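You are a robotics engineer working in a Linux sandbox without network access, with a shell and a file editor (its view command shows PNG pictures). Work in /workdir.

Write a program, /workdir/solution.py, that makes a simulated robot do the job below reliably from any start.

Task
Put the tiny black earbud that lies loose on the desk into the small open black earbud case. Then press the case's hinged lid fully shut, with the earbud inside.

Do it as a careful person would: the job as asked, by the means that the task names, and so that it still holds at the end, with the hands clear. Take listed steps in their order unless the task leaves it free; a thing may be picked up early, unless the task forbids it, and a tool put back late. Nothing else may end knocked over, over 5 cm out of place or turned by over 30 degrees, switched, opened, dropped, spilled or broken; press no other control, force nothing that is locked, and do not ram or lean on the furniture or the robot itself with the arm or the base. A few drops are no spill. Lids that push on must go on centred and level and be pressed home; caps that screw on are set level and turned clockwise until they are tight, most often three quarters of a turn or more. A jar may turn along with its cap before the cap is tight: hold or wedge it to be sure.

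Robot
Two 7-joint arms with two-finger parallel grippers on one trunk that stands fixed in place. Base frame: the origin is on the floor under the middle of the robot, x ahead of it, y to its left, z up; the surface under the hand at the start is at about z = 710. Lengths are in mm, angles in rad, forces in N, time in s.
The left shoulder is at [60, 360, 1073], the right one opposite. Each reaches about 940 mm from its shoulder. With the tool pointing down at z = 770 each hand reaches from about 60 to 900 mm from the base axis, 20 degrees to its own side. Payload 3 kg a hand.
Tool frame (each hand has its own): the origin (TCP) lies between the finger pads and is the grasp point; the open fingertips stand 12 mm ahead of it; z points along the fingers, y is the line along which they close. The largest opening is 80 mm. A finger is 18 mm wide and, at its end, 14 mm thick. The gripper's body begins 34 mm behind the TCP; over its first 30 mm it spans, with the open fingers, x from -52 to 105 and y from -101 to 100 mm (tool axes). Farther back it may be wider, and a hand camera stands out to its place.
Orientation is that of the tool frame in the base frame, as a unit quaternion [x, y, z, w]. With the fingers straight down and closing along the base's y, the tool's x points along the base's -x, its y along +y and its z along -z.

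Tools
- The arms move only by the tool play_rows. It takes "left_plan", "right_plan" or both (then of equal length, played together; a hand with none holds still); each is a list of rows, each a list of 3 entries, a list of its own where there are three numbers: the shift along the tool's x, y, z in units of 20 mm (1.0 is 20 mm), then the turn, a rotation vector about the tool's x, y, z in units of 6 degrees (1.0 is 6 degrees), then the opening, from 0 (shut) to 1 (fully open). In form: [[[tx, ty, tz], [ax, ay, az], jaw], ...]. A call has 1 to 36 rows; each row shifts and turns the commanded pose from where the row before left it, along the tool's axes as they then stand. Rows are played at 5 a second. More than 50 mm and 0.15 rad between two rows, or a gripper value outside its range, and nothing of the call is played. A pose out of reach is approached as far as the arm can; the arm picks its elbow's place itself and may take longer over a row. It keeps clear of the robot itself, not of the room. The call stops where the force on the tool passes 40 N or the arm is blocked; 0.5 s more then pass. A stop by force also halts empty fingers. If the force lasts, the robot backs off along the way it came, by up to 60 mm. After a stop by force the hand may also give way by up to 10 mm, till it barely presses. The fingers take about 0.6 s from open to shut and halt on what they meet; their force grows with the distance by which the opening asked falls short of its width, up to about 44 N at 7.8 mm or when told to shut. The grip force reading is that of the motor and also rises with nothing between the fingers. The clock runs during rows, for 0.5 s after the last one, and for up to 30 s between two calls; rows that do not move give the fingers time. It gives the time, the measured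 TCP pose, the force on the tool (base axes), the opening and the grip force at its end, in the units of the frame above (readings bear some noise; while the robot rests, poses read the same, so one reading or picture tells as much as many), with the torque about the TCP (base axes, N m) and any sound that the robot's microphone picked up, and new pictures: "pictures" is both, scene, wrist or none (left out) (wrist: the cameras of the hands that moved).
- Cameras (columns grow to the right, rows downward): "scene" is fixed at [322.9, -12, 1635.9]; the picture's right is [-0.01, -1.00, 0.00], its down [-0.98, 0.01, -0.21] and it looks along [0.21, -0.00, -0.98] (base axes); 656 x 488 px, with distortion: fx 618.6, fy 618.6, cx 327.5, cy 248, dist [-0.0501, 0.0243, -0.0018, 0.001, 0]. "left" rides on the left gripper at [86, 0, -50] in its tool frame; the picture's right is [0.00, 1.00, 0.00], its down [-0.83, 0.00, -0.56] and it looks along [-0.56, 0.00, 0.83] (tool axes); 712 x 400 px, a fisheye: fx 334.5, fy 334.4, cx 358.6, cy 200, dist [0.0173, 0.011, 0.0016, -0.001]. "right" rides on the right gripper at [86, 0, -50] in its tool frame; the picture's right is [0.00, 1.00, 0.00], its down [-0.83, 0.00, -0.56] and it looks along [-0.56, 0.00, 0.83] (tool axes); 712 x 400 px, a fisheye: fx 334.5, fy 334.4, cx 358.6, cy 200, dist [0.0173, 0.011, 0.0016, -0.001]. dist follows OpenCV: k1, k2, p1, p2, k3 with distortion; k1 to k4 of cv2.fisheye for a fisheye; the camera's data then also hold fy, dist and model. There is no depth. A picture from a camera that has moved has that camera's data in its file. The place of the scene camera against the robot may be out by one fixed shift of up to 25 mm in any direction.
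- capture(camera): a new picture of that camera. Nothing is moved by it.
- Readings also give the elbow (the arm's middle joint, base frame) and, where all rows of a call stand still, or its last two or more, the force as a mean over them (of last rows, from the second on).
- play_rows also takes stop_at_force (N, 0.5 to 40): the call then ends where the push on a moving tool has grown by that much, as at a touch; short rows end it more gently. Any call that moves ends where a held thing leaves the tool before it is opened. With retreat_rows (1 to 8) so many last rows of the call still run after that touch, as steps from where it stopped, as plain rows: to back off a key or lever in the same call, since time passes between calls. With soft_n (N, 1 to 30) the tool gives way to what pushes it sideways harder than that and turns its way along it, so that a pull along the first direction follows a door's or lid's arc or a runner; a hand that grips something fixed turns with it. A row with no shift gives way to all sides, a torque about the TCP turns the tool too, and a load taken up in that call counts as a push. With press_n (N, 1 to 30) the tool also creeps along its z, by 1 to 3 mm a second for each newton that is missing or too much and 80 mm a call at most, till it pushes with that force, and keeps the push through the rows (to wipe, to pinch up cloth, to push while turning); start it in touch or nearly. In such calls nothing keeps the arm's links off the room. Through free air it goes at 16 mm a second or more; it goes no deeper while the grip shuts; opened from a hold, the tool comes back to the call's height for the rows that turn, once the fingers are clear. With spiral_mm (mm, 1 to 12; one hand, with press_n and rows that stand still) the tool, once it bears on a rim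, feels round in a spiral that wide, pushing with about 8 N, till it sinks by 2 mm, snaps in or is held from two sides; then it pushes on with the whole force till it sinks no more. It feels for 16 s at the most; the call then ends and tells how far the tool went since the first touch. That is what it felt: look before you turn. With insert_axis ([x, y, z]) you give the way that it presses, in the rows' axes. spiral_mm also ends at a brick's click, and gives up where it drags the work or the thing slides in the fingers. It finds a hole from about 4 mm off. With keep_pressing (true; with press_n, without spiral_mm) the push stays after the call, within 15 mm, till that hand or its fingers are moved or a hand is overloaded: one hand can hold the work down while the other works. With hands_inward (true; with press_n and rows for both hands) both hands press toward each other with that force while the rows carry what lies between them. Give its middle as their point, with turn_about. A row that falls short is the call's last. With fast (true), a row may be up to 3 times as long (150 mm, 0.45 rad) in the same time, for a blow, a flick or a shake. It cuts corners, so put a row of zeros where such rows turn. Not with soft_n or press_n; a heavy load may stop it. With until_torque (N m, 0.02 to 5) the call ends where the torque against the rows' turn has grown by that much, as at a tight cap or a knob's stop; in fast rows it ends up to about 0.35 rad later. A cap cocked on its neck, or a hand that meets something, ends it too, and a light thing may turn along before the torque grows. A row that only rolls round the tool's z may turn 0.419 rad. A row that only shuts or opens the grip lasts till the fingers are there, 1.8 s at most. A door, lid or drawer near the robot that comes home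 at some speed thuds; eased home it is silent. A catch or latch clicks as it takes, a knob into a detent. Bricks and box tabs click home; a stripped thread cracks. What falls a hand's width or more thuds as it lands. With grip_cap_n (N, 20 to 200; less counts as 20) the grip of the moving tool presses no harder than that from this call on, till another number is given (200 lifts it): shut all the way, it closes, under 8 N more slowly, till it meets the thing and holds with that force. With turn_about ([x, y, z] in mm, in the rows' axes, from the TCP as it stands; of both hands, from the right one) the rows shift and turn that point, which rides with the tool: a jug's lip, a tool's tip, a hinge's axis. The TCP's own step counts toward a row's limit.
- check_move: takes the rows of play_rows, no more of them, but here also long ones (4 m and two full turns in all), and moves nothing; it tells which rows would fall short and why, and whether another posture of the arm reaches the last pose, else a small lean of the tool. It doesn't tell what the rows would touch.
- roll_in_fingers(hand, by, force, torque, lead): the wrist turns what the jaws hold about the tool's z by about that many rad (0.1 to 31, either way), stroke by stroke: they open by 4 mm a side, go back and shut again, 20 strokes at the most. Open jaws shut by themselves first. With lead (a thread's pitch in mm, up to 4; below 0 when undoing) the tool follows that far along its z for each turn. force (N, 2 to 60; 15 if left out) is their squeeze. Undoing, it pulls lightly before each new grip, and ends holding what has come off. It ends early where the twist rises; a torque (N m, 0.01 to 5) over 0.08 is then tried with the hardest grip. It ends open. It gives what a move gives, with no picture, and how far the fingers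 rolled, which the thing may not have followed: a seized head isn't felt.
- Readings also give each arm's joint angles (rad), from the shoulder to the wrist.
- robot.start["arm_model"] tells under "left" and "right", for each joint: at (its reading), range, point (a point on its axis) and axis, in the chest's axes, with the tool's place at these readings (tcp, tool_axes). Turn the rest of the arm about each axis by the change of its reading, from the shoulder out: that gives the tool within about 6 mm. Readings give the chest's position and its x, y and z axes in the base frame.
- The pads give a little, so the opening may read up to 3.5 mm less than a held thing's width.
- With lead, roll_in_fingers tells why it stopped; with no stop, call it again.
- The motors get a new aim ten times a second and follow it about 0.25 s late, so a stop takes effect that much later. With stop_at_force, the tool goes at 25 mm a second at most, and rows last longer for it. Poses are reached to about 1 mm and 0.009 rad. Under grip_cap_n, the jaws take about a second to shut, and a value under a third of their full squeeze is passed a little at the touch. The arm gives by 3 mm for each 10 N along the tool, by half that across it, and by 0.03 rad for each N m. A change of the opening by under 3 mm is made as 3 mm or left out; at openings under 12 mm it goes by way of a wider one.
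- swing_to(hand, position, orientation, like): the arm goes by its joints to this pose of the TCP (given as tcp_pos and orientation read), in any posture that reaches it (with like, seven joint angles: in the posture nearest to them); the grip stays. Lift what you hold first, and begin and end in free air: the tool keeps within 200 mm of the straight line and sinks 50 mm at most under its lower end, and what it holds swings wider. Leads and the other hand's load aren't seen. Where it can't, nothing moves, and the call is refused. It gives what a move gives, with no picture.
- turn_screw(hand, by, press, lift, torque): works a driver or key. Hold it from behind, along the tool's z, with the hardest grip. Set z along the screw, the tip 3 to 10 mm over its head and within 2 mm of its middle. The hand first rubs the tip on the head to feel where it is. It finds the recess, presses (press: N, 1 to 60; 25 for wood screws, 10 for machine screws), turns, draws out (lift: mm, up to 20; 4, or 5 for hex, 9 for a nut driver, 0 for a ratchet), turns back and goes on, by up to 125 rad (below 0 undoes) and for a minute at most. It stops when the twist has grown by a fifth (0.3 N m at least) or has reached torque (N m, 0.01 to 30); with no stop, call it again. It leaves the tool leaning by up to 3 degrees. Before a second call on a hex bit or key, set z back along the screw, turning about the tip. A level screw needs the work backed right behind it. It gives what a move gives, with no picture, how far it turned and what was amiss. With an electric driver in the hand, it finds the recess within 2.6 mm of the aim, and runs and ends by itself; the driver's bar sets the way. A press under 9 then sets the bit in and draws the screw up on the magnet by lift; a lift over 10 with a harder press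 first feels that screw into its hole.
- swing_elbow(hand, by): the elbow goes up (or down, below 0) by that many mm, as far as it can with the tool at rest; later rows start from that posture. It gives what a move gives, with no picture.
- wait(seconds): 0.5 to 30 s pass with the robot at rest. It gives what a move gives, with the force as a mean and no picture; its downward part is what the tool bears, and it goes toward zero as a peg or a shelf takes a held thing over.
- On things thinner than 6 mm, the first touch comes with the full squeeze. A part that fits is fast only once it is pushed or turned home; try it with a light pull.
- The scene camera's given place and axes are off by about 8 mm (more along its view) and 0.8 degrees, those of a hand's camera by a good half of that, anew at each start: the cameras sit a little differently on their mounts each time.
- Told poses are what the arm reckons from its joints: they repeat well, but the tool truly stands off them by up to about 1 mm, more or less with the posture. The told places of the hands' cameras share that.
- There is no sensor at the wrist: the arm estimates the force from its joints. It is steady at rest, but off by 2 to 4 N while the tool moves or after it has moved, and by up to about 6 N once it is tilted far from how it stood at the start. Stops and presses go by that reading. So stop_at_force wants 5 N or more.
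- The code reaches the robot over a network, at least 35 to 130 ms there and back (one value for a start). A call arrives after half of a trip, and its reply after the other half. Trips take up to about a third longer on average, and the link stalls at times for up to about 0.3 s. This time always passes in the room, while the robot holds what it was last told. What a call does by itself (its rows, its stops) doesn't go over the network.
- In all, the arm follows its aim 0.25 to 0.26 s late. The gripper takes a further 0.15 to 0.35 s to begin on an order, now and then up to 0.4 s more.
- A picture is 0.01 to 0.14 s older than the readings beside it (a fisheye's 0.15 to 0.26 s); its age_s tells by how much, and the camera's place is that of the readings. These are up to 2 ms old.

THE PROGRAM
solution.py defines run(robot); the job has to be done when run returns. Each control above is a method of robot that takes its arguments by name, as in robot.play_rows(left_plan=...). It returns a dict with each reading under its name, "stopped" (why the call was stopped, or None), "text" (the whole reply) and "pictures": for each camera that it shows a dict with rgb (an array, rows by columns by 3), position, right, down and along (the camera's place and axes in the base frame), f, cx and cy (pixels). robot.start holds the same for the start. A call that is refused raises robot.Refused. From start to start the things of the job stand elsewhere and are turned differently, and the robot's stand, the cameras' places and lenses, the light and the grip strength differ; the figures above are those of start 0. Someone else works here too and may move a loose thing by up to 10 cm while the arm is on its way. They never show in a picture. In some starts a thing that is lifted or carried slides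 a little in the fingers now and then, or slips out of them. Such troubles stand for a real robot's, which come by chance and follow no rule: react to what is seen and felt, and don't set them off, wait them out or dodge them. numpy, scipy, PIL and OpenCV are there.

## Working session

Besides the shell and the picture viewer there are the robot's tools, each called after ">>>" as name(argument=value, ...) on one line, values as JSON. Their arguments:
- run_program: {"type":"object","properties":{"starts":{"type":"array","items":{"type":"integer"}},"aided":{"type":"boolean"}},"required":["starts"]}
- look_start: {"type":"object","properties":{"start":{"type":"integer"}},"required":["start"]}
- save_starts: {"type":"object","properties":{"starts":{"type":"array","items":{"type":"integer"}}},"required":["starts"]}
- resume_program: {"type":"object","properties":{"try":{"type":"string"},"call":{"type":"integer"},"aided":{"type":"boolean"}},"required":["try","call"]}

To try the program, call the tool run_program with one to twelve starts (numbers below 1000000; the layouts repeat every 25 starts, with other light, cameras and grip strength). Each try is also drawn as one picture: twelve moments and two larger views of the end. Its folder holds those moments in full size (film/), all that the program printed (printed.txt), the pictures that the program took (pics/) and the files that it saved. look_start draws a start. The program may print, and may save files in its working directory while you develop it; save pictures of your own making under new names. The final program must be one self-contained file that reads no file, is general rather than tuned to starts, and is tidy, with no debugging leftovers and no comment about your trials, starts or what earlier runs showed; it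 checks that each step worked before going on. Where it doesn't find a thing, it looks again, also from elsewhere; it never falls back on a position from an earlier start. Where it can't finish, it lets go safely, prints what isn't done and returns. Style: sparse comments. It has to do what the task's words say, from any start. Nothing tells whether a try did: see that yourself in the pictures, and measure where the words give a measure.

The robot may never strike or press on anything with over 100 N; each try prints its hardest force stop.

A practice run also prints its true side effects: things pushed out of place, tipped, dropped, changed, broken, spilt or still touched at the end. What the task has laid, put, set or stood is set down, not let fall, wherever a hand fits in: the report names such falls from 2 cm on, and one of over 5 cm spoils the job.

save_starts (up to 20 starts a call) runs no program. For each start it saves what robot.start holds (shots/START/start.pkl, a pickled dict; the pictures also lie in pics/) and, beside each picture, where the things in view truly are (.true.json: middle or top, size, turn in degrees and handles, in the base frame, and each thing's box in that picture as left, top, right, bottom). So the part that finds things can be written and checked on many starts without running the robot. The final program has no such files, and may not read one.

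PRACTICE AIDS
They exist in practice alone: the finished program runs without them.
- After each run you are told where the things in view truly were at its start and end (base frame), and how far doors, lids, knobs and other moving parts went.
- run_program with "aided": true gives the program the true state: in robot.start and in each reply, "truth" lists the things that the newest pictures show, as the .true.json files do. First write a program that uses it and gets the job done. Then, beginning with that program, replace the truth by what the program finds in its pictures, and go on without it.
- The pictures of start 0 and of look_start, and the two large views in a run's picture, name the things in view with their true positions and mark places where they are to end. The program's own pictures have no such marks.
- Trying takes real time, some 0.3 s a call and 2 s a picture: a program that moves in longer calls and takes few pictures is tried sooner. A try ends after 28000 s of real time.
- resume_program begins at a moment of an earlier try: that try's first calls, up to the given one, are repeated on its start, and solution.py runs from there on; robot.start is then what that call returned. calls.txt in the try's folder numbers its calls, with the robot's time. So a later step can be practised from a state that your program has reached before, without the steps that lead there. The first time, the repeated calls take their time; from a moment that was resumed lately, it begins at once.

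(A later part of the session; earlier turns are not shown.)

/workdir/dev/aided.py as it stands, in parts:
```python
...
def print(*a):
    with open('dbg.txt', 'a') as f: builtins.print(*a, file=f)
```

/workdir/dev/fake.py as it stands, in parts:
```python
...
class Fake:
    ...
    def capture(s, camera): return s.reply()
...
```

```bash
cd /workdir; cat src/c_arm.py; cat src/b_vision.py
```

```text
# ---------------------------------------------------------------- one arm

class Arm:
    def __init__(self, robot, side):
        self.robot, self.side = robot, side
        model = robot.start["arm_model"][side]
        chest, origin = np.array(robot.start["chest axes"]), np.array(robot.start["chest position"])
        self.zero, self.limits = np.array(model["at"]), np.array(model["range"])
        self.pivots, self.axes = np.array(model["point"]) @ chest + origin, unit(np.array(model["axis"]) @ chest)
        self.tcp, self.tool = np.array(model["tcp"]) @ chest + origin, (np.array(model["tool_axes"]) @ chest).T
        self.home = np.array([390, 440 if side == "left" else -440, 1080, 0, 0, 80.0])
        self.mount = np.zeros(6)
        self.calibrated = self.squeezing = self.clicked = False
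        self.reply = robot.start
        self.pose = np.zeros(6)
        self.resync()

    def receive(self, reply):
        self.reply = reply
        self.clicked |= any(line.startswith("heard") and "click" in line for line in reply["text"].splitlines())

    def read(self, name):
        return np.array(self.reply[f"{self.side}_{name}"], float)

    def measured(self):
        return self.read("tcp_pos"), Rotation.from_quat(self.read("orientation")).as_matrix()

    def resync(self):
        self.aim = position, axes = self.measured()
        yaw = np.degrees(np.arctan2(-axes[0, 1], axes[1, 1]))
        pitch = np.degrees(np.arctan2(axes[2, 0], -axes[2, 2]))
        self.pose = np.r_[position, self.pose[3] + wrap(yaw - self.pose[3]), pitch, self.read("width")]

    def play(self, poses, hold=0, **options):
        """One row for each pose; a stop raises Retry."""
        poses = list(poses) + [poses[-1]] * hold
        for first in range(0, len(poses), 36):
            rows = []
            for pose in poses[first:first + 36]:
                (position, axes), self.aim, self.pose = self.aim, (pose[:3], tool_axes(pose)), pose
                twist = Rotation.from_matrix(axes.T @ self.aim[1]).as_rotvec(degrees=True)
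                jaw = 0.0 if self.squeezing else float(np.clip(pose[5] / 80, 0, 1))
                rows.append([((pose[:3] - position) @ axes / 20).tolist(), (twist / 6).tolist(), jaw])
            try:
                self.receive(self.robot.play_rows(**{f"{self.side}_plan": rows}, **options))
            except self.robot.Refused as refusal:
                self.resync()
                raise Retry(f"a move was refused: {refusal}")
            if self.reply["stopped"] or "now the measured one" in self.reply["text"]:
                self.resync()
                raise Retry(f"the arm stopped: {self.reply['stopped']}")

    def move(self, *path, step=8.0, **options):
        poses = []
        for goal in path:
            start = poses[-1] if poses else self.pose
            if span(start, goal) > 0.01 or not poses:
                poses += [*between(np.array([start, goal]), step), goal]
        self.play(poses, **options)

    def rest(self):
        self.receive(self.robot.wait(seconds=0.5))

    def squeeze(self):
        self.squeezing = True
        self.play([self.pose], hold=9, grip_cap_n=20)
        self.pose = opened(self.pose, self.read("width"))
        return self.pose[5]

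    def release(self, opening):
        self.squeezing = False
        self.play([opened(self.pose, opening)], hold=4)

    def unwrapped(self, strokes):
        """The strokes with their yaw in the turn that suits the last joint."""
        way = np.sign(self.axes[6] @ self.tool[:, 2])
        middle = self.pose[3] + way * np.degrees(self.read("joint angles")[6] - self.limits[6].mean())
        strokes = strokes.copy()
        strokes[..., 3] += middle + wrap(strokes[:, :1, 3] - middle) - strokes[:, :1, 3]
        return strokes

    def within_reach(self, poses):
        """A quick test: whether the wrist can lie within an arm's length of the shoulder."""
        along = tool_axes(poses)[..., 2]
        offset = poses[..., :3] - 207 * along - self.pivots[0]
        ahead = (offset * along).sum(-1)
        return np.hypot(np.linalg.norm(offset - ahead[..., None] * along, axis=-1) - 88, ahead) < 716

    def chain(self, joints):
        axes, shift = np.tile(np.eye(3), (len(joints), 1, 1)), np.zeros((len(joints), 3))
        pivots, hinges = [], []
        for pivot, axis, angle in zip(self.pivots, self.axes, (joints - self.zero).T):
            pivots.append(axes @ pivot + shift)
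            hinges.append(axes @ axis)
            axes = axes @ Rotation.from_rotvec(np.outer(angle, axis)).as_matrix()
            shift = pivots[-1] - axes @ pivot
        return axes @ self.tcp + shift, axes @ self.tool, np.array(pivots), np.array(hinges)

    def foresee(self, room, path, jump=False):
        """The joint travel left (rad; below 0 out of reach) and the links' gap, step by step along paths.

        The arm is moved as its controller would. With jump, the way to a path's first pose doesn't count.
        """
        path = np.concatenate([np.broadcast_to(self.pose, path[:1].shape), path])
        joints = np.tile(self.read("joint angles"), (path.shape[1], 1))
        low, high = self.limits.T.copy()
        low[3] = 0.6  # the arm is stretched out near this elbow angle
        slack, gaps = [], []
        lead = len(between(path[:2], 25)) - 1 if jump else 0
        for poses in between(path, 25):
            for sweep in range(5):
                tcp, axes, pivots, hinges = self.chain(joints)
                twist = Rotation.from_matrix(tool_axes(poses) @ np.swapaxes(axes, 1, 2)).as_rotvec()
                error = np.c_[(poses[:, :3] - tcp) / 1000, twist]
                jacobian = np.concatenate([np.cross(hinges, tcp - pivots) / 1000, hinges], -1).transpose(1, 2, 0)
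                square = jacobian @ np.swapaxes(jacobian, 1, 2) + 1e-5 * np.eye(6)
                change = (np.swapaxes(jacobian, 1, 2) @ np.linalg.solve(square, error[..., None]))[..., 0]
                joints = joints + change / np.maximum(np.abs(change).max(1, keepdims=True) / 0.3, 1)
                if sweep and np.mean(np.abs(error).max(1) < 0.02) > 0.9:
                    break
            elbow, wrist, offset = pivots[3], pivots[4], hinges[5] * 78
            links = np.array([wrist, wrist + offset, wrist + offset + 0.25 * (elbow - wrist), (wrist + elbow) / 2, elbow])
            gaps.append(np.minimum(room.gap(links), links[..., 2] - DESK).min(0) - LINK_RADIUS)
            slack.append(np.where(np.abs(error).max(1) > 0.02, -1, np.minimum(joints - low, high - joints).min(1) - 0.1))
        return np.array([slack[lead:], gaps[lead:]])


# ---------------------------------------------------------------- what things look like

def slab(half, corner, levels):
    """The corners of a rounded box, from pairs of height and inset."""
    angle = (np.arange(4)[:, None] * 90 + np.linspace(0, 90, 7)).ravel()
    middle = np.repeat([[1, 1], [-1, 1], [-1, -1], [1, -1]], 7, 0) * (np.array(half) - corner)
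    return np.vstack([np.c_[middle + (corner - inset) * heading(angle), np.full(28, z)] for z, inset in levels])


CASE_BODY = slab(CASE_HALF, CASE_CORNER, [(0, 3), (4.3, 0), (18.4, 0), (CASE_RIM, 0.5)])
CASE_LID = slab(CASE_HALF, CASE_CORNER, [(22.7, 1.5), (23.7, 0), (30.2, 0), (32.65, 3.1)])
BUD_BODY = slab([8.55, 7.05], 5.7, [(0, 1.5), (2, 0), (8, 0), (10, 1.5)])
BUD_TIP = slab([3.8, 3.8], 3.8, [(6.5, 3), (7.5, 1.1), (10.2, 0), (12.9, 1.1), (13.9, 3)]) + [6, 4.1, 0]


def case_parts(case):
    lid = (CASE_LID - HINGE) @ turn("x", max(case[4], -8)) + HINGE
    return [to_world(part, case) for part in (CASE_BODY, lid)]


def bud_parts(bud):
    return [to_world(part, bud) for part in (BUD_BODY, BUD_TIP)]


def silhouette(parts, step, view, place):
    """The outline of a thing made of convex parts: its points, as a function of the place, and their normals."""
    offsets = [part - view.eye() for part in parts(place)]
    sight = np.vstack(offsets).mean(0)
    right = unit(np.cross(sight, view.axes[1]))
    frame = np.array([right, np.cross(unit(sight), right)])
    flats = [(part @ frame.T * (sight @ sight / np.maximum(part @ sight, 1))[:, None]) for part in offsets]
    hulls = [spatial.ConvexHull(flat) for flat in flats]
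    picks, first, weights, normals = np.eye(sum(map(len, flats))), 0, [], []
    for flat, hull in zip(flats, hulls):
        a, b = hull.vertices, np.roll(hull.vertices, -1)
        sides = flat[b] - flat[a]
        marks = np.r_[0, np.cumsum(np.linalg.norm(sides, axis=1))]
        side, share = np.divmod(np.interp(np.linspace(0, marks[-1], int(min(marks[-1] / step, 200)), endpoint=False),
                                          marks, range(len(marks))), 1)
        side, share = side.astype(int), share[:, None]
        points, outward = flat[a[side]] + share * sides[side], unit(sides[side, ::-1] * [1, -1])
        bare = np.all([((points + way * outward) @ other.equations[:, :2].T + other.equations[:, 2]).max(1) > 0
                       for other in hulls if other is not hull for way in (0.3, step, 2 * step)], 0)
        weights.append((picks[first + a[side]] * (1 - share) + picks[first + b[side]] * share)[bare])
        normals.append(outward[bare] @ frame)
        first += len(flat)
    weights = np.vstack(weights)
    return lambda moved: weights @ np.vstack(parts(moved)), np.vstack(normals)


case_outline = functools.partial(silhouette, case_parts, 2.5)
bud_outline = functools.partial(silhouette, bud_parts, 1.2)


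def straight(edges):
    """Points and normals along edges given as (start, end, normal, number of points)."""
    return (np.vstack([np.linspace(a, b, count) for a, b, _, count in edges]),
            np.vstack([np.tile(normal, (count, 1)) for *_, normal, count in edges]))


MAT_EDGES = [((14, 0, MAT), (Room.MAT_DEPTH - 14, 0, MAT), (0, 1, 0), 50),
             ((0, -14, MAT), (0, -130, MAT), (-1, 0, 0), 20),
             ((Room.MAT_DEPTH, -14, MAT), (Room.MAT_DEPTH, -100, MAT), (1, 0, 0), 20)]
DESK_EDGES = [((Room.FRONT, 10, 0), (Room.FRONT, 270, 0), (1, 0, 0), 50),
              ((80, Room.LEFT, 0), (330, Room.LEFT, 0), (0, -1, 0), 15)]
PAD_EDGES = [((8.75, 9.5, -3), (8.75, 9.5, 9), (0, 1, 0), 10),
             ((8.75, 3.5, 10.2), (8.75, 8, 10.2), (0, 0, 1), 6),
             ((-8.75, 3.5, -5.3), (-8.75, 7, -5.3), (-1, 0, 0), 4)]


def flat_outline(edges, view, corner):
    points, normals = straight(edges)
    points[:, 2] *= ((to_local(view.eye(), corner) - points) * normals).sum(1) < 0
    return functools.partial(to_world, points), normals @ turn("z", corner[3]).T


mat_outline = functools.partial(flat_outline, MAT_EDGES)
desk_outline = functools.partial(flat_outline, MAT_EDGES + DESK_EDGES)


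def pad_outline(view, _=None):
    """The edges of the dark finger pads."""
    points, normals = straight(PAD_EDGES)
    points[:, 1] += view.opening / 2
    points, normals = (np.vstack([part, part * [1, -1, 1]]) @ view.tool.T for part in (points, normals))
    return lambda _=None: points + view.tcp, normals


# ---------------------------------------------------------------- a hand camera's picture

class View:
    """The mount is the camera's error against its given place: a shift and a turn in the tool frame."""

    MOUNT_PLAY = np.array([5, 5, 5, 0.4, 0.4, 0.4])

    def __init__(self, picture, tcp, tool, opening, mount, laden=False):
        self.tcp, self.tool, self.opening, self.mount, self.laden = tcp, tool, opening, mount, laden
        self.axes = np.array([picture[name] for name in ("right", "down", "along")], float)
        self.focus, self.centre = np.array([picture["f"], picture["fy"]]), np.array([picture["cx"], picture["cy"]])
        self.lens = np.r_[np.array(picture["dist"])[::-1], 1]
        self.grey = cv2.GaussianBlur(np.asarray(picture["rgb"], np.float32)[..., :2].mean(2), (0, 0), 0.7)
        self.shades = np.log(self.grey + 6)
        self.clear = None

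    def eye(self, mount=None):
        return self.tcp + self.tool @ (CAMERA + (self.mount if mount is None else mount)[:3])

    def project(self, points, mount=None):
        mount = self.mount if mount is None else mount
        axes = self.axes @ Rotation.from_rotvec(self.tool @ mount[3:], degrees=True).as_matrix().T
        rays = (points - self.eye(mount)) @ axes.T
        radius = np.hypot(rays[..., :1], rays[..., 1:2]) + 1e-9
        angle = np.minimum(np.arctan2(radius, rays[..., 2:]), 1.5)
        return self.centre + self.focus * rays[..., :2] * (angle * np.polyval(self.lens, angle ** 2) / radius)

    def mask(self, room, parts=()):
        """Leave out the pixels that show the lens's rim, the hand, the furniture or these convex parts."""
        size = self.grey.shape[::-1]
        spread = (np.dstack(np.meshgrid(*(np.arange(2, side, 5) for side in size))) - self.centre) / self.focus
        radius, angles = np.linalg.norm(spread, axis=-1, keepdims=True) + 1e-9, np.linspace(0, 1.5, 50)
        angle = np.interp(radius, angles * np.polyval(self.lens, angles ** 2), angles)
        clear = angle[..., 0] < 1.04
        if room is not None:
            rays = np.dstack([spread / radius * np.sin(angle), np.cos(angle)]) @ self.axes
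            far = (self.eye()[2] - DESK) / np.maximum(-rays[..., 2:], 0.2)
            clear &= np.all([room.gap(self.eye() + rays * far * share) > 3 for share in np.linspace(0.05, 1, 36)], 0)
        clear = cv2.resize(clear.astype(np.uint8), size, interpolation=cv2.INTER_NEAREST)
        tip = box_points([-8.75, -1.5, -4.6], [8.75, 14.3, 11], 20)
        link = np.array([(x, y + out, z) for x in (-9, 9) for y in (7, 15) for z, out in ((-4.6, 0), (-24, 16), (-40, 16))])
        hand = [(part + [0, self.opening / 2, 0]) * [1, side, 1] for part in (tip, link) for side in (1, -1)]
        hand += [box_points([-12, -9, -6], [12, 9, 15], 30)] * self.laden
        for part in [*parts, *(part @ self.tool.T + self.tcp for part in hand)]:
            cv2.fillConvexPoly(clear, cv2.convexHull(self.project(part).astype(np.int32)), 0)
        self.clear = cv2.erode(clear, np.ones((5, 5), np.uint8), borderValue=0) > 0
        return self

    def shows(self, pixels):
        columns, rows = np.moveaxis(np.clip(pixels.round(), 0, np.array(self.grey.shape[::-1]) - 1).astype(int), -1, 0)
        return self.clear[rows, columns]

    def shade(self, points, masked=True):
        """The logarithm of the brightness at the points, NaN where the picture doesn't show them."""
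        pixels = self.project(points)
        shades = ndimage.map_coordinates(self.shades, np.moveaxis(pixels, -1, 0)[::-1], order=1, cval=np.nan)
        return np.where(self.shows(pixels), shades, np.nan) if masked else shades

    def scale(self, points):
        """Pixels per mm."""
        return self.focus[0] / np.linalg.norm(points - self.eye(), axis=-1).mean()

    def edges(self, points, normals, reach):
        """The steepest rise in brightness along each normal: its pixel, its direction and whether it is distinct."""
        pixels = self.project(points)
        across = unit(self.project(points + 0.1 * normals) - pixels + 1e-9)
        ways = np.arange(-reach - 1, reach + 1.1, 0.25)
        lines = pixels[:, None] + ways[:, None] * across[:, None]
        grey = ndimage.map_coordinates(self.grey, np.moveaxis(lines, -1, 0)[::-1], order=1) + 6
        rise = (grey[:, 8:] - grey[:, :-8]) / np.sqrt(grey[:, 8:] + grey[:, :-8])
        best, rows = rise.argmax(1), np.arange(len(points))
        distinct = (best > 0) & (best < rise.shape[1] - 1) & (grey[rows, best + 8] > 1.15 * grey[rows, best])
        return lines[rows, best + 4], across, distinct


# ---------------------------------------------------------------- fitting shapes to pictures

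NO_SHIFT = np.zeros((1, 3))


def contrast(view, points, normals, margin, masked=True):
    """For each outline point, from -1 to 1: whether it is dark on its inner side; NaN where it isn't seen."""
    outer, inner = (view.shade(points + side * margin * normals, masked) for side in (1, -1))
    return np.tanh((outer - inner) / 0.4)


def polls(views, outline, place, shifts, margin):
    """For each view: the contrast along an outline at each shift from the place, and each point's share in its area."""
    for view in views:
        points, normals = outline(view, place)
        points = points(place)
        yield (contrast(view, points + shifts[:, None], normals, max(margin, 1.5 / view.scale(points))),
               ((points - points.mean(0)) * normals).sum(1))


def match(*trial, needed=0.5):
    """How well an outline fits the pictures: 1 at best, less where not the needed part of it is seen."""
    total, seen = np.sum([np.mean([np.nan_to_num(votes), np.isfinite(votes)], -1) for votes, _ in polls(*trial)], 0)
    return total / np.maximum(seen + 0.05, needed)


def evidence(*trial):
    """How much dark an outline explains, so that a whole thing wins over a part of it."""
    return sum(np.nansum((votes - 0.35) * shares, 1) for votes, shares in polls(*trial))


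def sweep(views, outline, places, reach, step, measure=match):
    """The best fit on a grid round each of the places, the best first."""
    ways = np.arange(-reach, reach + 0.1, step)
    shifts = combine(ways, ways, [0])
    scores = np.array([measure(views, outline, place, shifts, step) for place in places])
    fits = np.array(places)
    fits[:, :3] += shifts[scores.argmax(1)]
    return fits[np.argsort(-scores.max(1))]


def refine(views, things, reaches, free_mount=False):
    """Draw outlines onto the edges near them. Each thing is (outline, place, play); returns the places.

    The views share one mount, which may be fitted along with them, whole or in part.
    """
    mount = views[0].mount
    values = np.concatenate([mount, *(place for _, place, _ in things)])
    play = np.concatenate([View.MOUNT_PLAY * free_mount, *(play for *_, play in things)])
    free, prior = play > 0, np.r_[np.zeros(6), values[6:]]
    cuts = np.cumsum([6, *(len(place) for _, place, _ in things)])[:-1]

    def residuals(guess, targets):
        values[free] = guess
        error, *places = np.split(values, cuts)
        return np.concatenate([(guess - prior[free]) / play[free] / 2, *(
            ((view.project(points(places[number])[used], error) - pixels) * across).sum(1)
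            for view, number, points, used, pixels, across in targets)])

    for reach in reaches:
        targets = []
        for view in views:
            for number, ((outline, _, _), place) in enumerate(zip(things, np.split(values, cuts)[1:])):
                points, normals = outline(view, place)
                pixels, across, used = view.edges(points(place), normals, max(reach * view.scale(points(place)), 2))
                used &= view.shows(pixels) | (outline is pad_outline)
                targets.append((view, number, points, used, pixels[used], across[used]))
        values[free] = optimize.least_squares(residuals, values[free], args=(targets,), x_scale=play[free],
                                              loss="cauchy", f_scale=max(reach / 2, 0.5), max_nfev=8).x
        mount[:] = values[:6]
    return np.split(values, cuts)[1:]


def calibrate(views, room):
    """Fit the camera's mount to the finger pads and the mat; returns the score and the mat's corner."""
    shifts = combine(*[np.arange(-13.2, 13.3, 1.2)] * 3)
    score = -((shifts / View.MOUNT_PLAY[:3]) ** 2).sum(1) / 2
    views[0].mount[:] = 0
    for view in views:
        points, normals = pad_outline(view)
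        score += np.nansum(contrast(view, points() - (shifts @ view.tool.T)[:, None], normals, 0.8, masked=False), 1)
    views[0].mount[:3] = shifts[score.argmax()]
    corner = sweep([view.mask(room) for view in views], desk_outline, [room.corner], 30, 2)[0]
    play = [5, 5, 0, 0.02]
    corner, = refine(views, [(desk_outline, corner, play)], (14, 8, 4), free_mount=np.arange(6) > 2)
    corner = refine(views, [(pad_outline, [], []), (mat_outline, corner, play)], (4, 2.5, 1.5, 1), free_mount=True)[1]
    return match(views, desk_outline, corner, NO_SHIFT, 2)[0], corner


def spots(views, room, radius, margin, height):
    """Where something dark of about that size lies on the desk, the likeliest first."""
    ring = circle(1, 0, 16)
    grid = to_world(combine(range(0, 345, 3), range(-150, 390, 3), [height]), room.corner).reshape(115, -1, 3)
    votes = np.concatenate([np.fmin(*np.split(contrast(view, grid[:, :, None] + radius * ring, ring, margin), 2, -1))
                            for view in views], -1)
    score = np.nansum(votes, -1) / np.maximum(np.isfinite(votes).sum(-1), 8) * (room.gap(grid) > radius / 2)
    score = ndimage.gaussian_filter(score, radius / 9)
    peaks = (score == ndimage.maximum_filter(score, radius // 2 + 3)) & (score > 0.1)
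    return [np.r_[spot[:2], room.level(spot)] for spot in grid[peaks][np.argsort(-score[peaks])[:6]]]


def guesses(views, outline, seeds, turns, reach, step, play):
    """Places near the seeds, turned in any of these ways, where the outline may lie."""
    return [refine(views, [(outline, place, play)], (2 * step, step, 1, 0.7))[0] for seed in seeds
            for place in sweep(views, outline, [np.r_[seed, way] for way in turns], reach, step, evidence)[:10]]


def best_fit(views, outline, places, trust=lambda place: 1):
    """The place that explains most, or None if it doesn't fit well."""
    best = max(places, key=lambda place: trust(place) * evidence(views, outline, place, NO_SHIFT, 1)[0], default=None)
    return best if places and match(views, outline, best, NO_SHIFT, 1, needed=0.75)[0] > 0.7 else None


def find_case(views, room, last, latched):
    """With its lid low the case looks like itself turned round, so then it is taken to face about as it last did."""
    seeds, play = spots([view.mask(room) for view in views], room, 32, 22, 14), [5, 5, 0, 8, 10]
    turns, lid, places = combine(range(0, 360, 15), [] if latched else [LID_OPEN]), LID_OPEN, []
    if last is not None:
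        seeds, lid, places = [*seeds, last[:3]], last[4], refine(views, [(case_outline, last, play)], (2, 1, 0.7))
        turns = np.vstack([turns, combine(last[3] + np.arange(-75, 76, 15), [0] if latched else range(0, 101, 20))])
    places += guesses(views, case_outline, seeds, turns, 28, 4, play)
    return best_fit(views, case_outline, places, lambda case: max(1 - abs(case[4] - lid) / 80, 0.78))


def find_bud(views, room, case):
    seeds = spots([view.mask(room, case_parts(case)) for view in views], room, 9, 6, 6)
    return best_fit(views, bud_outline, guesses(views, bud_outline, seeds, range(0, 360, 30), 4, 1, [3, 3, 0, 20]))


def slip(view, outline, place):
    """How well a thing fits at about its place, how much better farther off, and the slight shift that suits it."""
    shifts = combine(*[np.arange(-18, 18.1, 0.75)] * 2, [0])
    scores = match([view], outline, place, shifts, 1)
    best = np.argmax(scores - 0.015 * (shifts ** 2).sum(1))
    return scores[best], scores.max() - scores[best], shifts[best]


def askew(view, pitch):
    """Signs that the held earbud is off its seat: more than a glint is light there, and the other side is dark."""
    middle, line = view.tcp + view.tool @ held_bud(pitch)[:, :3].mean(0), view.tool[:, 1]
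    probes = middle + np.outer([-3, 3, -6, 6, 10, -10], unit(np.cross(middle - view.eye(), line)))
    *seat, beside = np.split(np.median(view.shade(probes[:, None] + np.outer(range(-4, 5), line), masked=False), 1), 3)
    pads = view.tcp + combine([8.75], np.array([-1, 1]) * (view.opening / 2 + 5), range(0, 9, 2)) @ view.tool.T
    return np.max(np.minimum(*seat) - np.maximum(beside, np.median(view.shade(pads, masked=False))))


def filled(view, case):
    """How well the earbud's outline fits something lighter in the dark of the open case."""
    shifts = to_world(combine(np.arange(-22, 22.1, 1.2), np.arange(-8.4, 8.5, 1.2), [CASE_FLOOR]), case) - case[:3]
    sight = case[:3] + [0, 0, 8] + np.outer(range(0, 70, 2), unit(view.eye() - case[:3]))
    shifts, view = shifts[(case_gap(sight[:, None] + shifts, case) > 2).all(0)], view.mask(None)
    return max(-match([view], bud_outline, np.r_[case[:3], yaw], shifts, 1.5, needed=1).min(initial=0)
               for yaw in range(0, 360, 20))
```

```bash
cd /workdir; cat src/a_geometry.py; sed -n 1,190p src/d_plan.py
```

```text
"""Put the loose earbud into its open case, then press the lid shut.

Lengths are in mm and angles in degrees. The place of a thing is [x, y, z, yaw], with the lid's
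angle added for the case. A hand pose is [x, y, z, yaw, pitch, opening].
"""
import functools

import cv2
import numpy as np
from scipy import ndimage, optimize, sparse, spatial
from scipy.spatial.transform import Rotation

DESK = 710.0
MAT = 4.0

CASE_HALF = np.array([32.65, 17.65])
CASE_CORNER, CASE_WALL, CASE_FLOOR, CASE_RIM = 14.0, 2.4, 3.5, 20.0
HINGE = np.array([0.0, 17.2, CASE_RIM])
LID, LID_LENGTH, LID_OPEN = 12.3, 36.0, 100.0
UPRIGHT, LEANING = 58, 48  # a lid that stands steeper than the first is drawn over to the second
AJAR = 20  # up to this angle, a picture doesn't tell the lid from a shut one
BUD_RADIUS, BUD_HEIGHT = 9.0, 12.0

PITCHES = np.arange(-48, 49, 6)
RELEASE = 5.0  # the jaws open by this much to let go inside the case
ROOMY, TIGHT, GRAZING = 22.0, 7.0, 3.0  # distances from the furniture: wanted, usual least, last resort

SPAN = np.array([1, 1, 1, 2.7, 3, 0.3])
REGRIP, BARRED = 35, 1e6  # costs, as the planner counts them
RANDOM = np.random.default_rng(0)


class Retry(Exception):
    """A step did not work; look again and start it anew."""


class OutOfReach(Retry):
    """The working hand has no safe way to do a step."""


# ---------------------------------------------------------------- geometry

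def unit(v):
    return v / np.linalg.norm(v, axis=-1, keepdims=True)


def wrap(angle, period=360):
    return (angle + period / 2) % period - period / 2


def combine(*choices):
    return np.stack(np.meshgrid(*choices, indexing="ij"), -1).reshape(-1, len(choices)).astype(float)


def heading(angle):
    return np.stack([np.cos(np.radians(angle)), np.sin(np.radians(angle))], -1)


def turn(axis, angle):
    c, s = heading(angle)
    return np.array([[c, -s, 0], [s, c, 0], [0, 0, 1]] if axis == "z" else [[1, 0, 0], [0, c, -s], [0, s, c]])


def to_world(points, place):
    return points @ turn("z", place[3]).T + place[:3]


def to_local(points, place):
    return (points - place[:3]) @ turn("z", place[3])


def attach(poses, place):
    """Poses given in a thing's frame, in the base frame."""
    return np.concatenate([to_world(poses[..., :3], place), poses[..., 3:] + [place[3], 0, 0]], -1)


def tool_axes(pose):
    yaw, pitch = np.radians(pose[..., 3]), np.radians(pose[..., 4])
    c, s, level, lean = np.cos(yaw), np.sin(yaw), np.cos(pitch), np.sin(pitch)
    columns = ([-c * level, -s * level, lean], [-s, c, 0 * c], [-c * lean, -s * lean, -level])
    return np.stack([np.stack(column, -1) for column in columns], -1)


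def shifted(poses, by):
    return poses + np.concatenate([by, np.zeros_like(by)], -1)


def raised(poses, by):
    return poses + [0, 0, by, 0, 0, 0]


def opened(poses, opening):
    return poses * [1, 1, 1, 1, 1, 0] + [0, 0, 0, 0, 0, opening]


def span(a, b):
    """About how far the hand's outer parts go between two poses."""
    return np.linalg.norm((b - a) * SPAN, axis=-1)


def between(path, step):
    """Evenly spaced poses along the path or paths, without the first."""
    legs = [np.linspace(a, b, int(span(a, b).max(initial=0) // step) + 2)[1:] for a, b in zip(path[:-1], path[1:])]
    return np.concatenate([np.asarray(path)[:0], *legs])


def box_points(low, high, step):
    points = combine(*(np.linspace(a, b, int((b - a) / step) + 2) for a, b in zip(low, high)))
    return points[((points == low) | (points == high)).any(1)]


def circle(radius, z, count):
    angle = np.linspace(0, 2 * np.pi, count, endpoint=False)
    return np.c_[radius * np.cos(angle), radius * np.sin(angle), np.full(count, z)]


def box_gap(points, low, high, corner=0.0):
    """Signed distance from a box whose upright edges are rounded."""
    x, y, z = np.moveaxis(np.maximum(np.subtract(low, points), np.subtract(points, high)), -1, 0)
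    return edge_gap(edge_gap(x + corner, y + corner) - corner, z)


def rod_gap(points, a, b, radius, far_radius=None):
    length = np.linalg.norm(np.subtract(b, a))
    offset = points - a
    along = offset @ np.subtract(b, a) / length
    across = np.sqrt(np.maximum((offset ** 2).sum(-1) - along ** 2, 0))
    across -= np.interp(along, [0, length], [radius, far_radius or radius])
    return edge_gap(across, np.maximum(-along, along - length))


def edge_gap(a, b):
    return np.hypot(np.maximum(a, 0), np.maximum(b, 0)) + np.minimum(np.maximum(a, b), 0)


def lid_gap(points, case):
    shut = (to_local(points, case) - HINGE) @ turn("x", -case[4]) + HINGE
    return box_gap(shut, [-CASE_HALF[0], HINGE[1] - LID_LENGTH, CASE_RIM], [*CASE_HALF, CASE_RIM + LID], CASE_CORNER)


def case_gap(points, case):
    gap = np.linalg.norm(points - case[:3], axis=-1) - 75
    near = gap < 30
    local, inner = to_local(points[near], case), CASE_HALF - CASE_WALL
    body = np.maximum(box_gap(local, [*-CASE_HALF, 0], [*CASE_HALF, CASE_RIM], CASE_CORNER),
                      -box_gap(local, [*-inner, CASE_FLOOR], [*inner, 99], CASE_CORNER - CASE_WALL))
    gap[near] = np.minimum(body, lid_gap(points[near], case))
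    return gap


def bud_gap(points, bud):
    return rod_gap(points, bud[:3], bud[:3] + [0, 0, BUD_HEIGHT], BUD_RADIUS)


# ---------------------------------------------------------------- the hand's shape, in the tool frame

def marked(points, side):
    """Points with a fourth entry: 1 or -1 on a finger, 0 where they don't move with the jaws."""
    return np.c_[points * [1, side or 1, 1], np.full(len(points), side)]


FINGER_TIP = box_points([-8.75, 0, -4.6], [8.75, 14.3, 12], 4.5)
FINGER_LINK = np.array([(x, 12 + out * 10 + y, -4.6 - back) for x, y, back, out in
                        ((x, y, back, min(back / 16.4, 1)) for x, y, back in
                         box_points([-10.5, -4, 3], [10.5, 4.5, 29], 7))])
FINGERS = np.vstack([marked(part, side) for side in (1, -1) for part in (FINGER_TIP, FINGER_LINK)])
TIP_SKIN = np.vstack([marked(box_points([-8.75, 0, -4.6], [8.75, 14.3, 12], 0.8), side) for side in (1, -1)])
WRIST_BULGE = np.array([(x * (1 + (y + 26) / 210), y, z) for x, y, z in box_points([-42, -91, -158], [42, -26, -110], 22)])
PALM = marked(np.vstack([
    box_points([-22, -103, -118], [22, 102, -34], 17),
    box_points([-53, -17, -85], [-30, 17, -47], 18),
    box_points([72, -15, -85], [106, 15, -50], 18),
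    WRIST_BULGE,
    np.linspace([25, 0, -103], [75, 0, -80], 5),
    circle(33, -95, 10),
    *(circle(46, z, 14) for z in range(-110, -300, -22))]), 0)
HAND = np.vstack([FINGERS, PALM])
LINK_RADIUS = 59.0
CAMERA, SIGHT = np.array([86, 0, -50]), np.array([-0.56, 0, 0.83])


def placed(shape, poses):
    axes = np.swapaxes(tool_axes(poses), -1, -2)
    spread = shape[:, 3:] * (poses[..., None, 5:] / 2 * axes[..., 1:2, :])
    return shape[:, :3] @ axes + spread + poses[..., None, :3]


def least(gap, shape, poses):
    """The smallest gap of any point of the shape, for each pose."""
    flat = poses.reshape(-1, 6)
    gaps = [gap(placed(shape, flat[i:i + 200])).min(1) for i in range(0, len(flat), 200)]
    return np.concatenate(gaps or [[]]).reshape(poses.shape[:-1])


def tip_drop(pitch):
    """How far the lowest corner of a finger lies under the TCP."""
    return 12 * np.cos(np.radians(pitch)) + 8.75 * np.abs(np.sin(np.radians(pitch)))


def held_bud(pitch):
    """The earbud's points in the tool frame after a grip at that pitch."""
    points = np.vstack([circle(BUD_RADIUS - inset, z, 8) for z, inset in ((0, 2), (3, 0.5), (9, 0.5), (BUD_HEIGHT, 2))])
    return marked((points - [0, 0, 1.5 + tip_drop(pitch)]) @ tool_axes(np.array([0, 0, 0, 0, pitch])), 0)


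# ---------------------------------------------------------------- the workstation

class Room:
    """The desk and what stands on it, laid out from the near left corner of its mat."""

    FRONT, LEFT, MAT_DEPTH = -4.5, 397.5, 338.5
    MIC = np.array([121.5, 216.5, 149.5])
    MIC_AXIS = np.array([-0.385, -0.894, -0.232])
    CELL, FIRST_CELL = 8.0, np.array([-400, -480, -10])

    def __init__(self, corner):
        self.corner = corner
        cells = np.moveaxis(np.indices((135, 150, 85)), 0, -1) * self.CELL + self.FIRST_CELL
        self.field = np.array([self.furniture(layer) for layer in cells], np.float32)

    def furniture(self, p):
        mic, axis = self.MIC, self.MIC_AXIS
        return np.min([
            rod_gap(p, mic + 77 * axis, mic - 65 * axis, 28),
            rod_gap(p, mic - 60 * axis, mic - 130 * axis, 20),
            rod_gap(p, [157, 310, 178], [258, 357, 174], 19),  # the microphone's boom
            rod_gap(p, [33, 325, 90], [248, 352, 115], 15),
            rod_gap(p, [33, 325, 0], [33, 325, 110], 20),
            rod_gap(p, [248, 352, 90], [248, 352, 195], 20),
            box_gap(p, [-18, 285, -20], [65, 361, 20]),
            rod_gap(p, [318.5, 98.5, 0], [318.5, 98.5, 172], 30, 40),  # tumbler
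            box_gap(p, [160, 385, -20], [255, 570, 192]),  # headset
            box_gap(p, [2, -600, -20], [228, -162, 28]),  # keyboard
            box_gap(p, [342, -900, -20], [800, 22, 165]),  # phone, monitors and their riser
            box_gap(p, [362, -900, -20], [800, 152, 100]),
            box_gap(p, [447, -900, 220], [800, 158, 700]),
            box_gap(p, [455, 220, -20], [800, 370, 280])], 0)  # lamp

    def gap(self, points):
        cells = np.moveaxis((to_local(points, self.corner) - self.FIRST_CELL) / self.CELL, -1, 0)
        return ndimage.map_coordinates(self.field, cells, order=1, mode="nearest", prefilter=False)

    def mat_gap(self, points):
        return box_gap(to_local(points, self.corner), [0, -900, -400], [self.MAT_DEPTH, 0, MAT], 8)

    def ground_gap(self, points):
        """Distance from the desk top, the mat and the robot's own shelf."""
        gap = points[..., 2] - DESK
        low = gap < 60
        desk = edge_gap(gap[low], -3 - self.from_edge(points[low]))
        shelf = box_gap(points[low], [-500, -900, 0], [185, 900, 742])
        gap[low] = np.min([desk, self.mat_gap(points[low]), shelf], 0)
        return gap

    def sky(self, places):
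        """How much room there is above the places."""
        return self.gap(places[:, None, :3] + np.outer([70, 110, 150, 190], [0, 0, 1])).min(1)

    def bay(self, sky=62):
        """Points of the bare desk with that much room above them."""
        points = to_world(combine(range(40, 180, 10), range(45, 200, 10), [0]), self.corner)
        return points[self.sky(points) > sky]

    def from_bay(self, places):
        return spatial.KDTree(self.bay()).query(places[..., :3])[0]

    def from_mat_edge(self, points):
        return np.abs(self.mat_gap(points * [1, 1, 0] + [0, 0, DESK - 200]))

    def level(self, points):
        return DESK + MAT * (self.mat_gap(points * [1, 1, 0] + [0, 0, DESK]) < 0)

    def from_edge(self, points):
        local = to_local(points, self.corner)
        return np.minimum(local[..., 0] - self.FRONT, self.LEFT - local[..., 1])


# ---------------------------------------------------------------- strokes: a few poses that do one thing, with a cost

def corners(strokes):
    return np.swapaxes(strokes, 0, 1)


def steps(strokes, step=7):
    """The poses along the strokes, last first."""
    return np.concatenate([between(corners(strokes), step)[::-1], strokes[None, :, 0]])


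def keeps(poses, *rules):
    """Which strokes, given as their poses step by step, obey every rule (gap, shape, margin)."""
    clear = np.ones(poses.shape[1], bool)
    for step in poses:
        for gap, shape, margin in rules:
            clear[clear] = least(gap, shape, step[clear]) > margin
    return clear


def case_alone(lid):
    """The gap to the case in its own frame."""
    return functools.partial(case_gap, case=np.array([0, 0, 0, 0, lid]))


def dipping(goal, rise, slant=1):
    """Strokes that come down to the goal, along the fingers or (slant 0) upright."""
    down = tool_axes(goal)[..., 2]
    down[:, :2] *= np.reshape(slant, (-1, 1))
    return np.stack([shifted(goal, down * (rise / down[:, 2])[:, None]), goal], 1)


def tip_over(spot, height, yaw, pitch, side):
    """Poses with a fingertip's lowest part at that spot; side 0 is both fingers, shut."""
    poses = np.c_[np.zeros((len(yaw), 2)), height + tip_drop(pitch), yaw, pitch, 80 * np.abs(side)]
    tip = np.c_[-8.75 * np.sign(pitch), 47 * side, np.full(len(yaw), 12)]
    poses[:, :2] = spot - np.einsum("nij,nj->ni", tool_axes(poses), tip)[:, :2]
    return poses


def pick_strokes(bud):
    """Grips from all sides. Off centre, one finger sweeps the earbud to the other."""
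    grips = np.array([(46, 0), (64, 16), (64, -16), (80, 22), (80, -22), (80, 27), (80, -27)])
    hovers = np.array([(0, 30, 0), (25, 25, 4), (-25, 25, 4), (40, 12, 9), (-40, 12, 9)])
    yaw, pitch, grip, hover = combine(range(0, 360, 6), PITCHES, range(len(grips)), range(len(hovers))).T
    (opening, aside), (back, up, penalty) = grips[grip.astype(int)].T, hovers[hover.astype(int)].T
    goal = np.c_[bud[:2] + heading(yaw - 90) * aside[:, None], bud[2] + 1.5 + tip_drop(pitch), yaw, pitch, opening]
    cost = penalty + (pitch / 12) ** 2 + (aside / 7) ** 2 + (wrap(yaw - bud[3], 90) / 7) ** 2
    cost += np.abs(wrap(yaw - bud[3], 180)) / 45
    return np.stack([shifted(goal, np.c_[heading(yaw) * back[:, None], up]), goal], 1), cost


@functools.cache
def insert_strokes(grip_pitch, width, lid, shallow):
    """In the case's frame, each as deep as it can go or (shallow) with the fingers hardly past the rim.

    Only jaws that close along the case's length fit in. An earbud that is let go at a tilt, or clips
    the rim, tumbles and may end upright in the lid's way.
    """
    cargo, gap, found, costs = held_bud(grip_pitch), case_alone(lid), [], []
    left = combine(range(0, 360, 10), PITCHES, (0, -10, 10))
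    left = left[np.abs(left[:, 1] - grip_pitch) <= np.where(left[:, 0] % 180 == 90, 24, 0)]
    for fall, across in combine((1, 3, 5, 8, 11) * (not shallow) + (14, 17.5, 21, 26, 31), (0, -2, 2)):
        yaw, pitch, along = left.T
        goal = np.c_[np.zeros((len(left), 3)), yaw, pitch, np.full(len(left), width)]
        points = placed(cargo, goal)
        goal[:, :2] = np.c_[along, 0 * along + across] - points[..., :2].mean(1)
        goal[:, 2] = CASE_FLOOR + fall + np.maximum(tip_drop(pitch) - 1.5, -points[..., 2].min(1))
        strokes = dipping(goal, max(CASE_RIM + 11 - CASE_FLOOR - fall, 6))
        fit = keeps(steps(strokes), (gap, FINGERS, 2.8 if shallow or fall < 10 else 2), (gap, cargo, 0.8), (gap, PALM, 4))
        fit[fit] = keeps(steps(opened(strokes[fit], width + RELEASE)), (gap, FINGERS, 0.7))
        cost = (pitch / 12) ** 2 + np.abs(along) / 3 + across ** 2 + np.abs(pitch - grip_pitch) * (0.2 + fall / 4)
        found.append(strokes[fit])
        costs.append(cost[fit] + 1.3 * fall + 40 * (fall > 20))
        left = left[~fit]
    return np.concatenate(found), np.concatenate(costs)


def lid_spot(length, depth, angle):
    """Where a point of the lid lies, that far from the hinge and from the lid's rim."""
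    return HINGE + turn("x", -angle) @ [0, -length, depth]


@functools.cache
def shut_strokes(angle):
    """In the case's frame: a fingertip rides on the lid as it turns.

    The hinge is too stiff for a level push, which would only slide the case. So an upright lid is
    drawn over by its top edge while the finger bears on it; after that it can be pressed down.
    """
    yaw, pitch, side, along = combine(range(0, 360, 10), PITCHES, (0, 1, -1), (0, -10, 10)).T
    ahead, aside = np.abs(heading(yaw)).T
    sole = np.where(side, 7, 14) * ahead + 8.75 * aside * (pitch == 0)  # half the tip's lowest part, across the case
    if angle > UPRIGHT:
        spots = [lid_spot(LID_LENGTH, 6, stage) + [0, 0, 1] for stage in (angle, (angle + LEANING) / 2, LEANING)]
        back = -sole  # a load on the edge's far side would hold the lid open
    else:
        spots = [lid_spot(27, LID, stage) for stage in (angle, angle / 2, 0)]
        back = sole
    spots = [spots[0] + [0, 0, 16], *spots, spots[-1] * [1, 1, 0] + [0, 0, spots[0][2] + 8]]
    strokes = np.stack([tip_over(np.c_[along, across + back], height, yaw, pitch, side) for _, across, height in spots], 1)
    fit = keeps(corners(strokes), (case_alone(LID_OPEN), PALM, 4))
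    cost = (pitch / 12) ** 2 + (14 - sole) / 2 + 4 * np.abs(side) + np.abs(along) / 3
    return strokes[fit], cost[fit]


def riding(pose, case, end):
    """From above the lid: the poses that keep the fingertip on it, without slipping, till it stands at end."""
    poses, count = [], int((case[4] - end) / 5) + 2
    forward = np.r_[heading(case[3] - 90), 0] * np.radians(case[4] - end) / (count - 1)
    for angle in np.linspace(case[4], end, count):
        for _ in range(8):
            gaps = lid_gap(points := placed(TIP_SKIN, pose), [*case[:4], angle])
            pose = raised(pose, -gaps.min())
        poses.append(pose)
        pose = shifted(pose, forward * (points[gaps.argmin(), 2] - case[2] - CASE_RIM))
    return np.array(poses)


@functools.cache
def hook_strokes(along, lid):
    """In the case's frame: one finger dips into it, that far from its middle."""
    found, costs = [], []
    left = combine(range(0, 360, 10), PITCHES, (1, -1), (0, 1))
    for depth, inward, across in combine((9, 6), (0, 4), (0, -4, 4)):
        yaw, pitch, side, slant = left.T
        goal = tip_over(np.array([along - np.sign(along) * inward, across]), CASE_RIM - depth, yaw, pitch, side)
        strokes = dipping(goal, depth + 7, slant)
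        fit = keeps(steps(strokes), (case_alone(lid), FINGERS, 2.2))
        fit[fit] = keeps(corners(strokes[fit]), (case_alone(lid), PALM, 6))
        found.append(strokes[fit])
        costs.append(((pitch / 12) ** 2 + inward / 2 + abs(across) / 2 + 9 - depth)[fit])
        left = left[~fit]
    return np.concatenate(found), np.concatenate(costs)


@functools.cache
def clasp_strokes(lid):
    """In the case's frame: grips on the shut case or on its upright lid, across it or end to end."""
    side, skew, pitch, along, slant = combine(
        range(0, 360, 90), (0, -12, 12, -24, 24), range(-60, 79, 6) if lid else PITCHES,
        (0, -13, 13, -24, 24) if lid else (0, -9, 9, -16, 16), (1, 0, 2)).T
    endwise = side % 180 > 0
    goal = np.c_[along, 0 * along, 3 + tip_drop(pitch), side + skew, pitch, np.where(endwise, 80, 30 if lid else 58)]
    if lid:
        goal[:, 1], goal[:, 2] = lid_spot(20, LID / 2, lid)[1], np.where(endwise, 41, 49 - (along / 9) ** 2)
        goal[:, :3] -= 4 * tool_axes(goal)[..., 2]
    strokes = dipping(goal, (62 if lid else 39.3) + tip_drop(pitch) - goal[:, 2], slant)
    fit = (~endwise | (along == 0)) & ((np.abs(skew) < 20) | endwise & (not lid)) & ((pitch != 0) | (slant == 1))
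    fit[fit] = keeps(steps(strokes[fit]), (case_alone(lid), HAND, 4))
    cost = (pitch / 14) ** 2 + np.abs(along) / 3 + 8 * (endwise != bool(lid)) + np.abs(skew) / 2 + np.abs(slant - 1)
    return strokes[fit], cost[fit]


def stray(places, home):
    """How far out of place a thing is; 1 is the most that it may be."""
    return np.maximum(np.linalg.norm(places[..., :2] - home[:2], axis=-1) / 50, np.abs(wrap(places[..., 3] - home[3])) / 30)


def trailed(case, along, pulls, count=12):
    """The places that the case passes while a finger inside draws it along; it swings in behind the finger."""
    places, step = [np.tile(case, (len(pulls), 1))], pulls * (1 - 6 / np.linalg.norm(pulls, axis=1, keepdims=True)) / count
    for _ in range(count):
        place = places[-1].copy()
        lever = along[:, None] * heading(place[:, 3])
        place[:, 3] += np.degrees(lever[:, 0] * step[:, 1] - lever[:, 1] * step[:, 0]) / (along ** 2 + 44 ** 2)
        place[:, :2] += lever + step - along[:, None] * heading(place[:, 3])
        places.append(place)
    return np.array(places)


# ---------------------------------------------------------------- planning

def cheapest(graph):
    """The nodes on the cheapest way from the first to the last, or None."""
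    before = sparse.csgraph.dijkstra(graph, indices=0, return_predecessors=True)[1]
    chain = [len(before) - 1]
    while chain[-1] > 0:
        chain.append(before[chain[-1]])
    return np.array(chain[::-1]) if chain[-1] == 0 else None


def shunned(poses, faults):
    return 5.0 ** (span(poses[:, None], faults) < 55).sum(1)


class Planner:
    """Chooses strokes and routes for one arm among the furniture, the case and the earbud."""
```

```bash
cd /workdir; python - <<'E'
import cv2,numpy as np,glob,os
fs=[f for f in sorted(glob.glob('runs/058_start730/pics/*left.png'))][-12:]
ims=[]
for f in fs:
    im=cv2.imread(f)[110:290,260:460].copy(); im=(255*(im/255)**.55).astype(np.uint8); im=cv2.resize(im,None,fx=2,fy=2,interpolation=cv2.INTER_CUBIC)
    cv2.putText(im,os.path.basename(f)[:3],(4,16),0,.5,(0,0,255),1); ims.append(im)
cv2.imwrite('dev_a.png',np.vstack([np.hstack(ims[i:i+4]) for i in range(0,12,4)]))
E
```

```text
(no output)
```

View /workdir/dev_a.png

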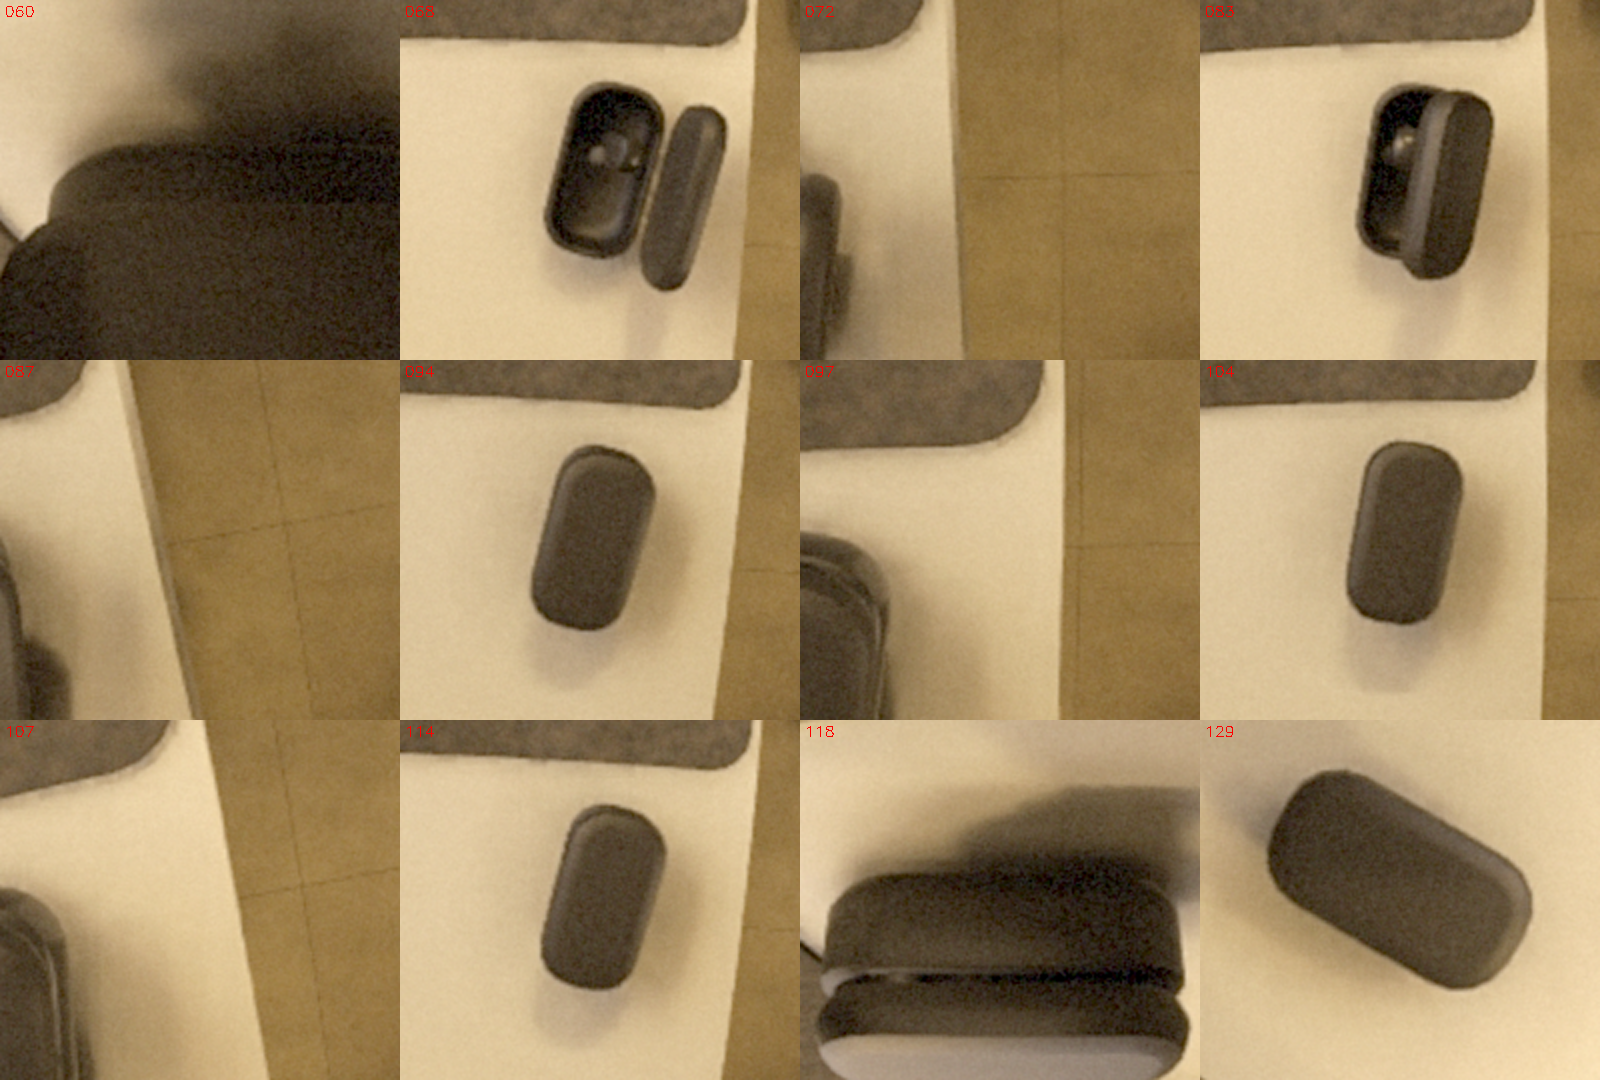

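```bash
cd /workdir; sed -n 36,68p runs/058_start730/calls.txt | tr '\n' ';'; echo; cat > solution.py <<'E'
import json
def run(robot):
    r = robot.start
    print(r['text'][:1500])
    for cam in ('left','scene'):
        T = robot.capture(camera=cam).get('truth') or []
        for t in T:
            if 'earbud' in t['name']: print(cam, json.dumps(t))
E
```

```text
36 132.3 s capture;37 139.5 s play_rows;38 140.6 s wait;39 140.6 s capture;40 141.6 s play_rows;41 144.1 s play_rows;42 149.5 s play_rows;43 151.4 s play_rows;44 152.5 s wait;45 152.6 s capture;46 159.3 s play_rows;47 160.4 s wait;48 160.5 s capture;49 161.6 s play_rows;50 162.8 s play_rows;51 164.6 s play_rows;52 165.8 s play_rows;53 173.3 s play_rows;54 174.3 s wait;55 174.4 s capture;56 185.3 s play_rows;57 186.4 s wait;58 186.4 s capture;59 187.6 s play_rows;60 189.6 s play_rows;61 191.3 s play_rows;62 192.7 s play_rows;63 194.1 s play_rows;64 201.7 s play_rows;65 202.9 s play_rows;66 205.0 s play_rows;67 206.1 s wait;68 206.2 s capture;
```

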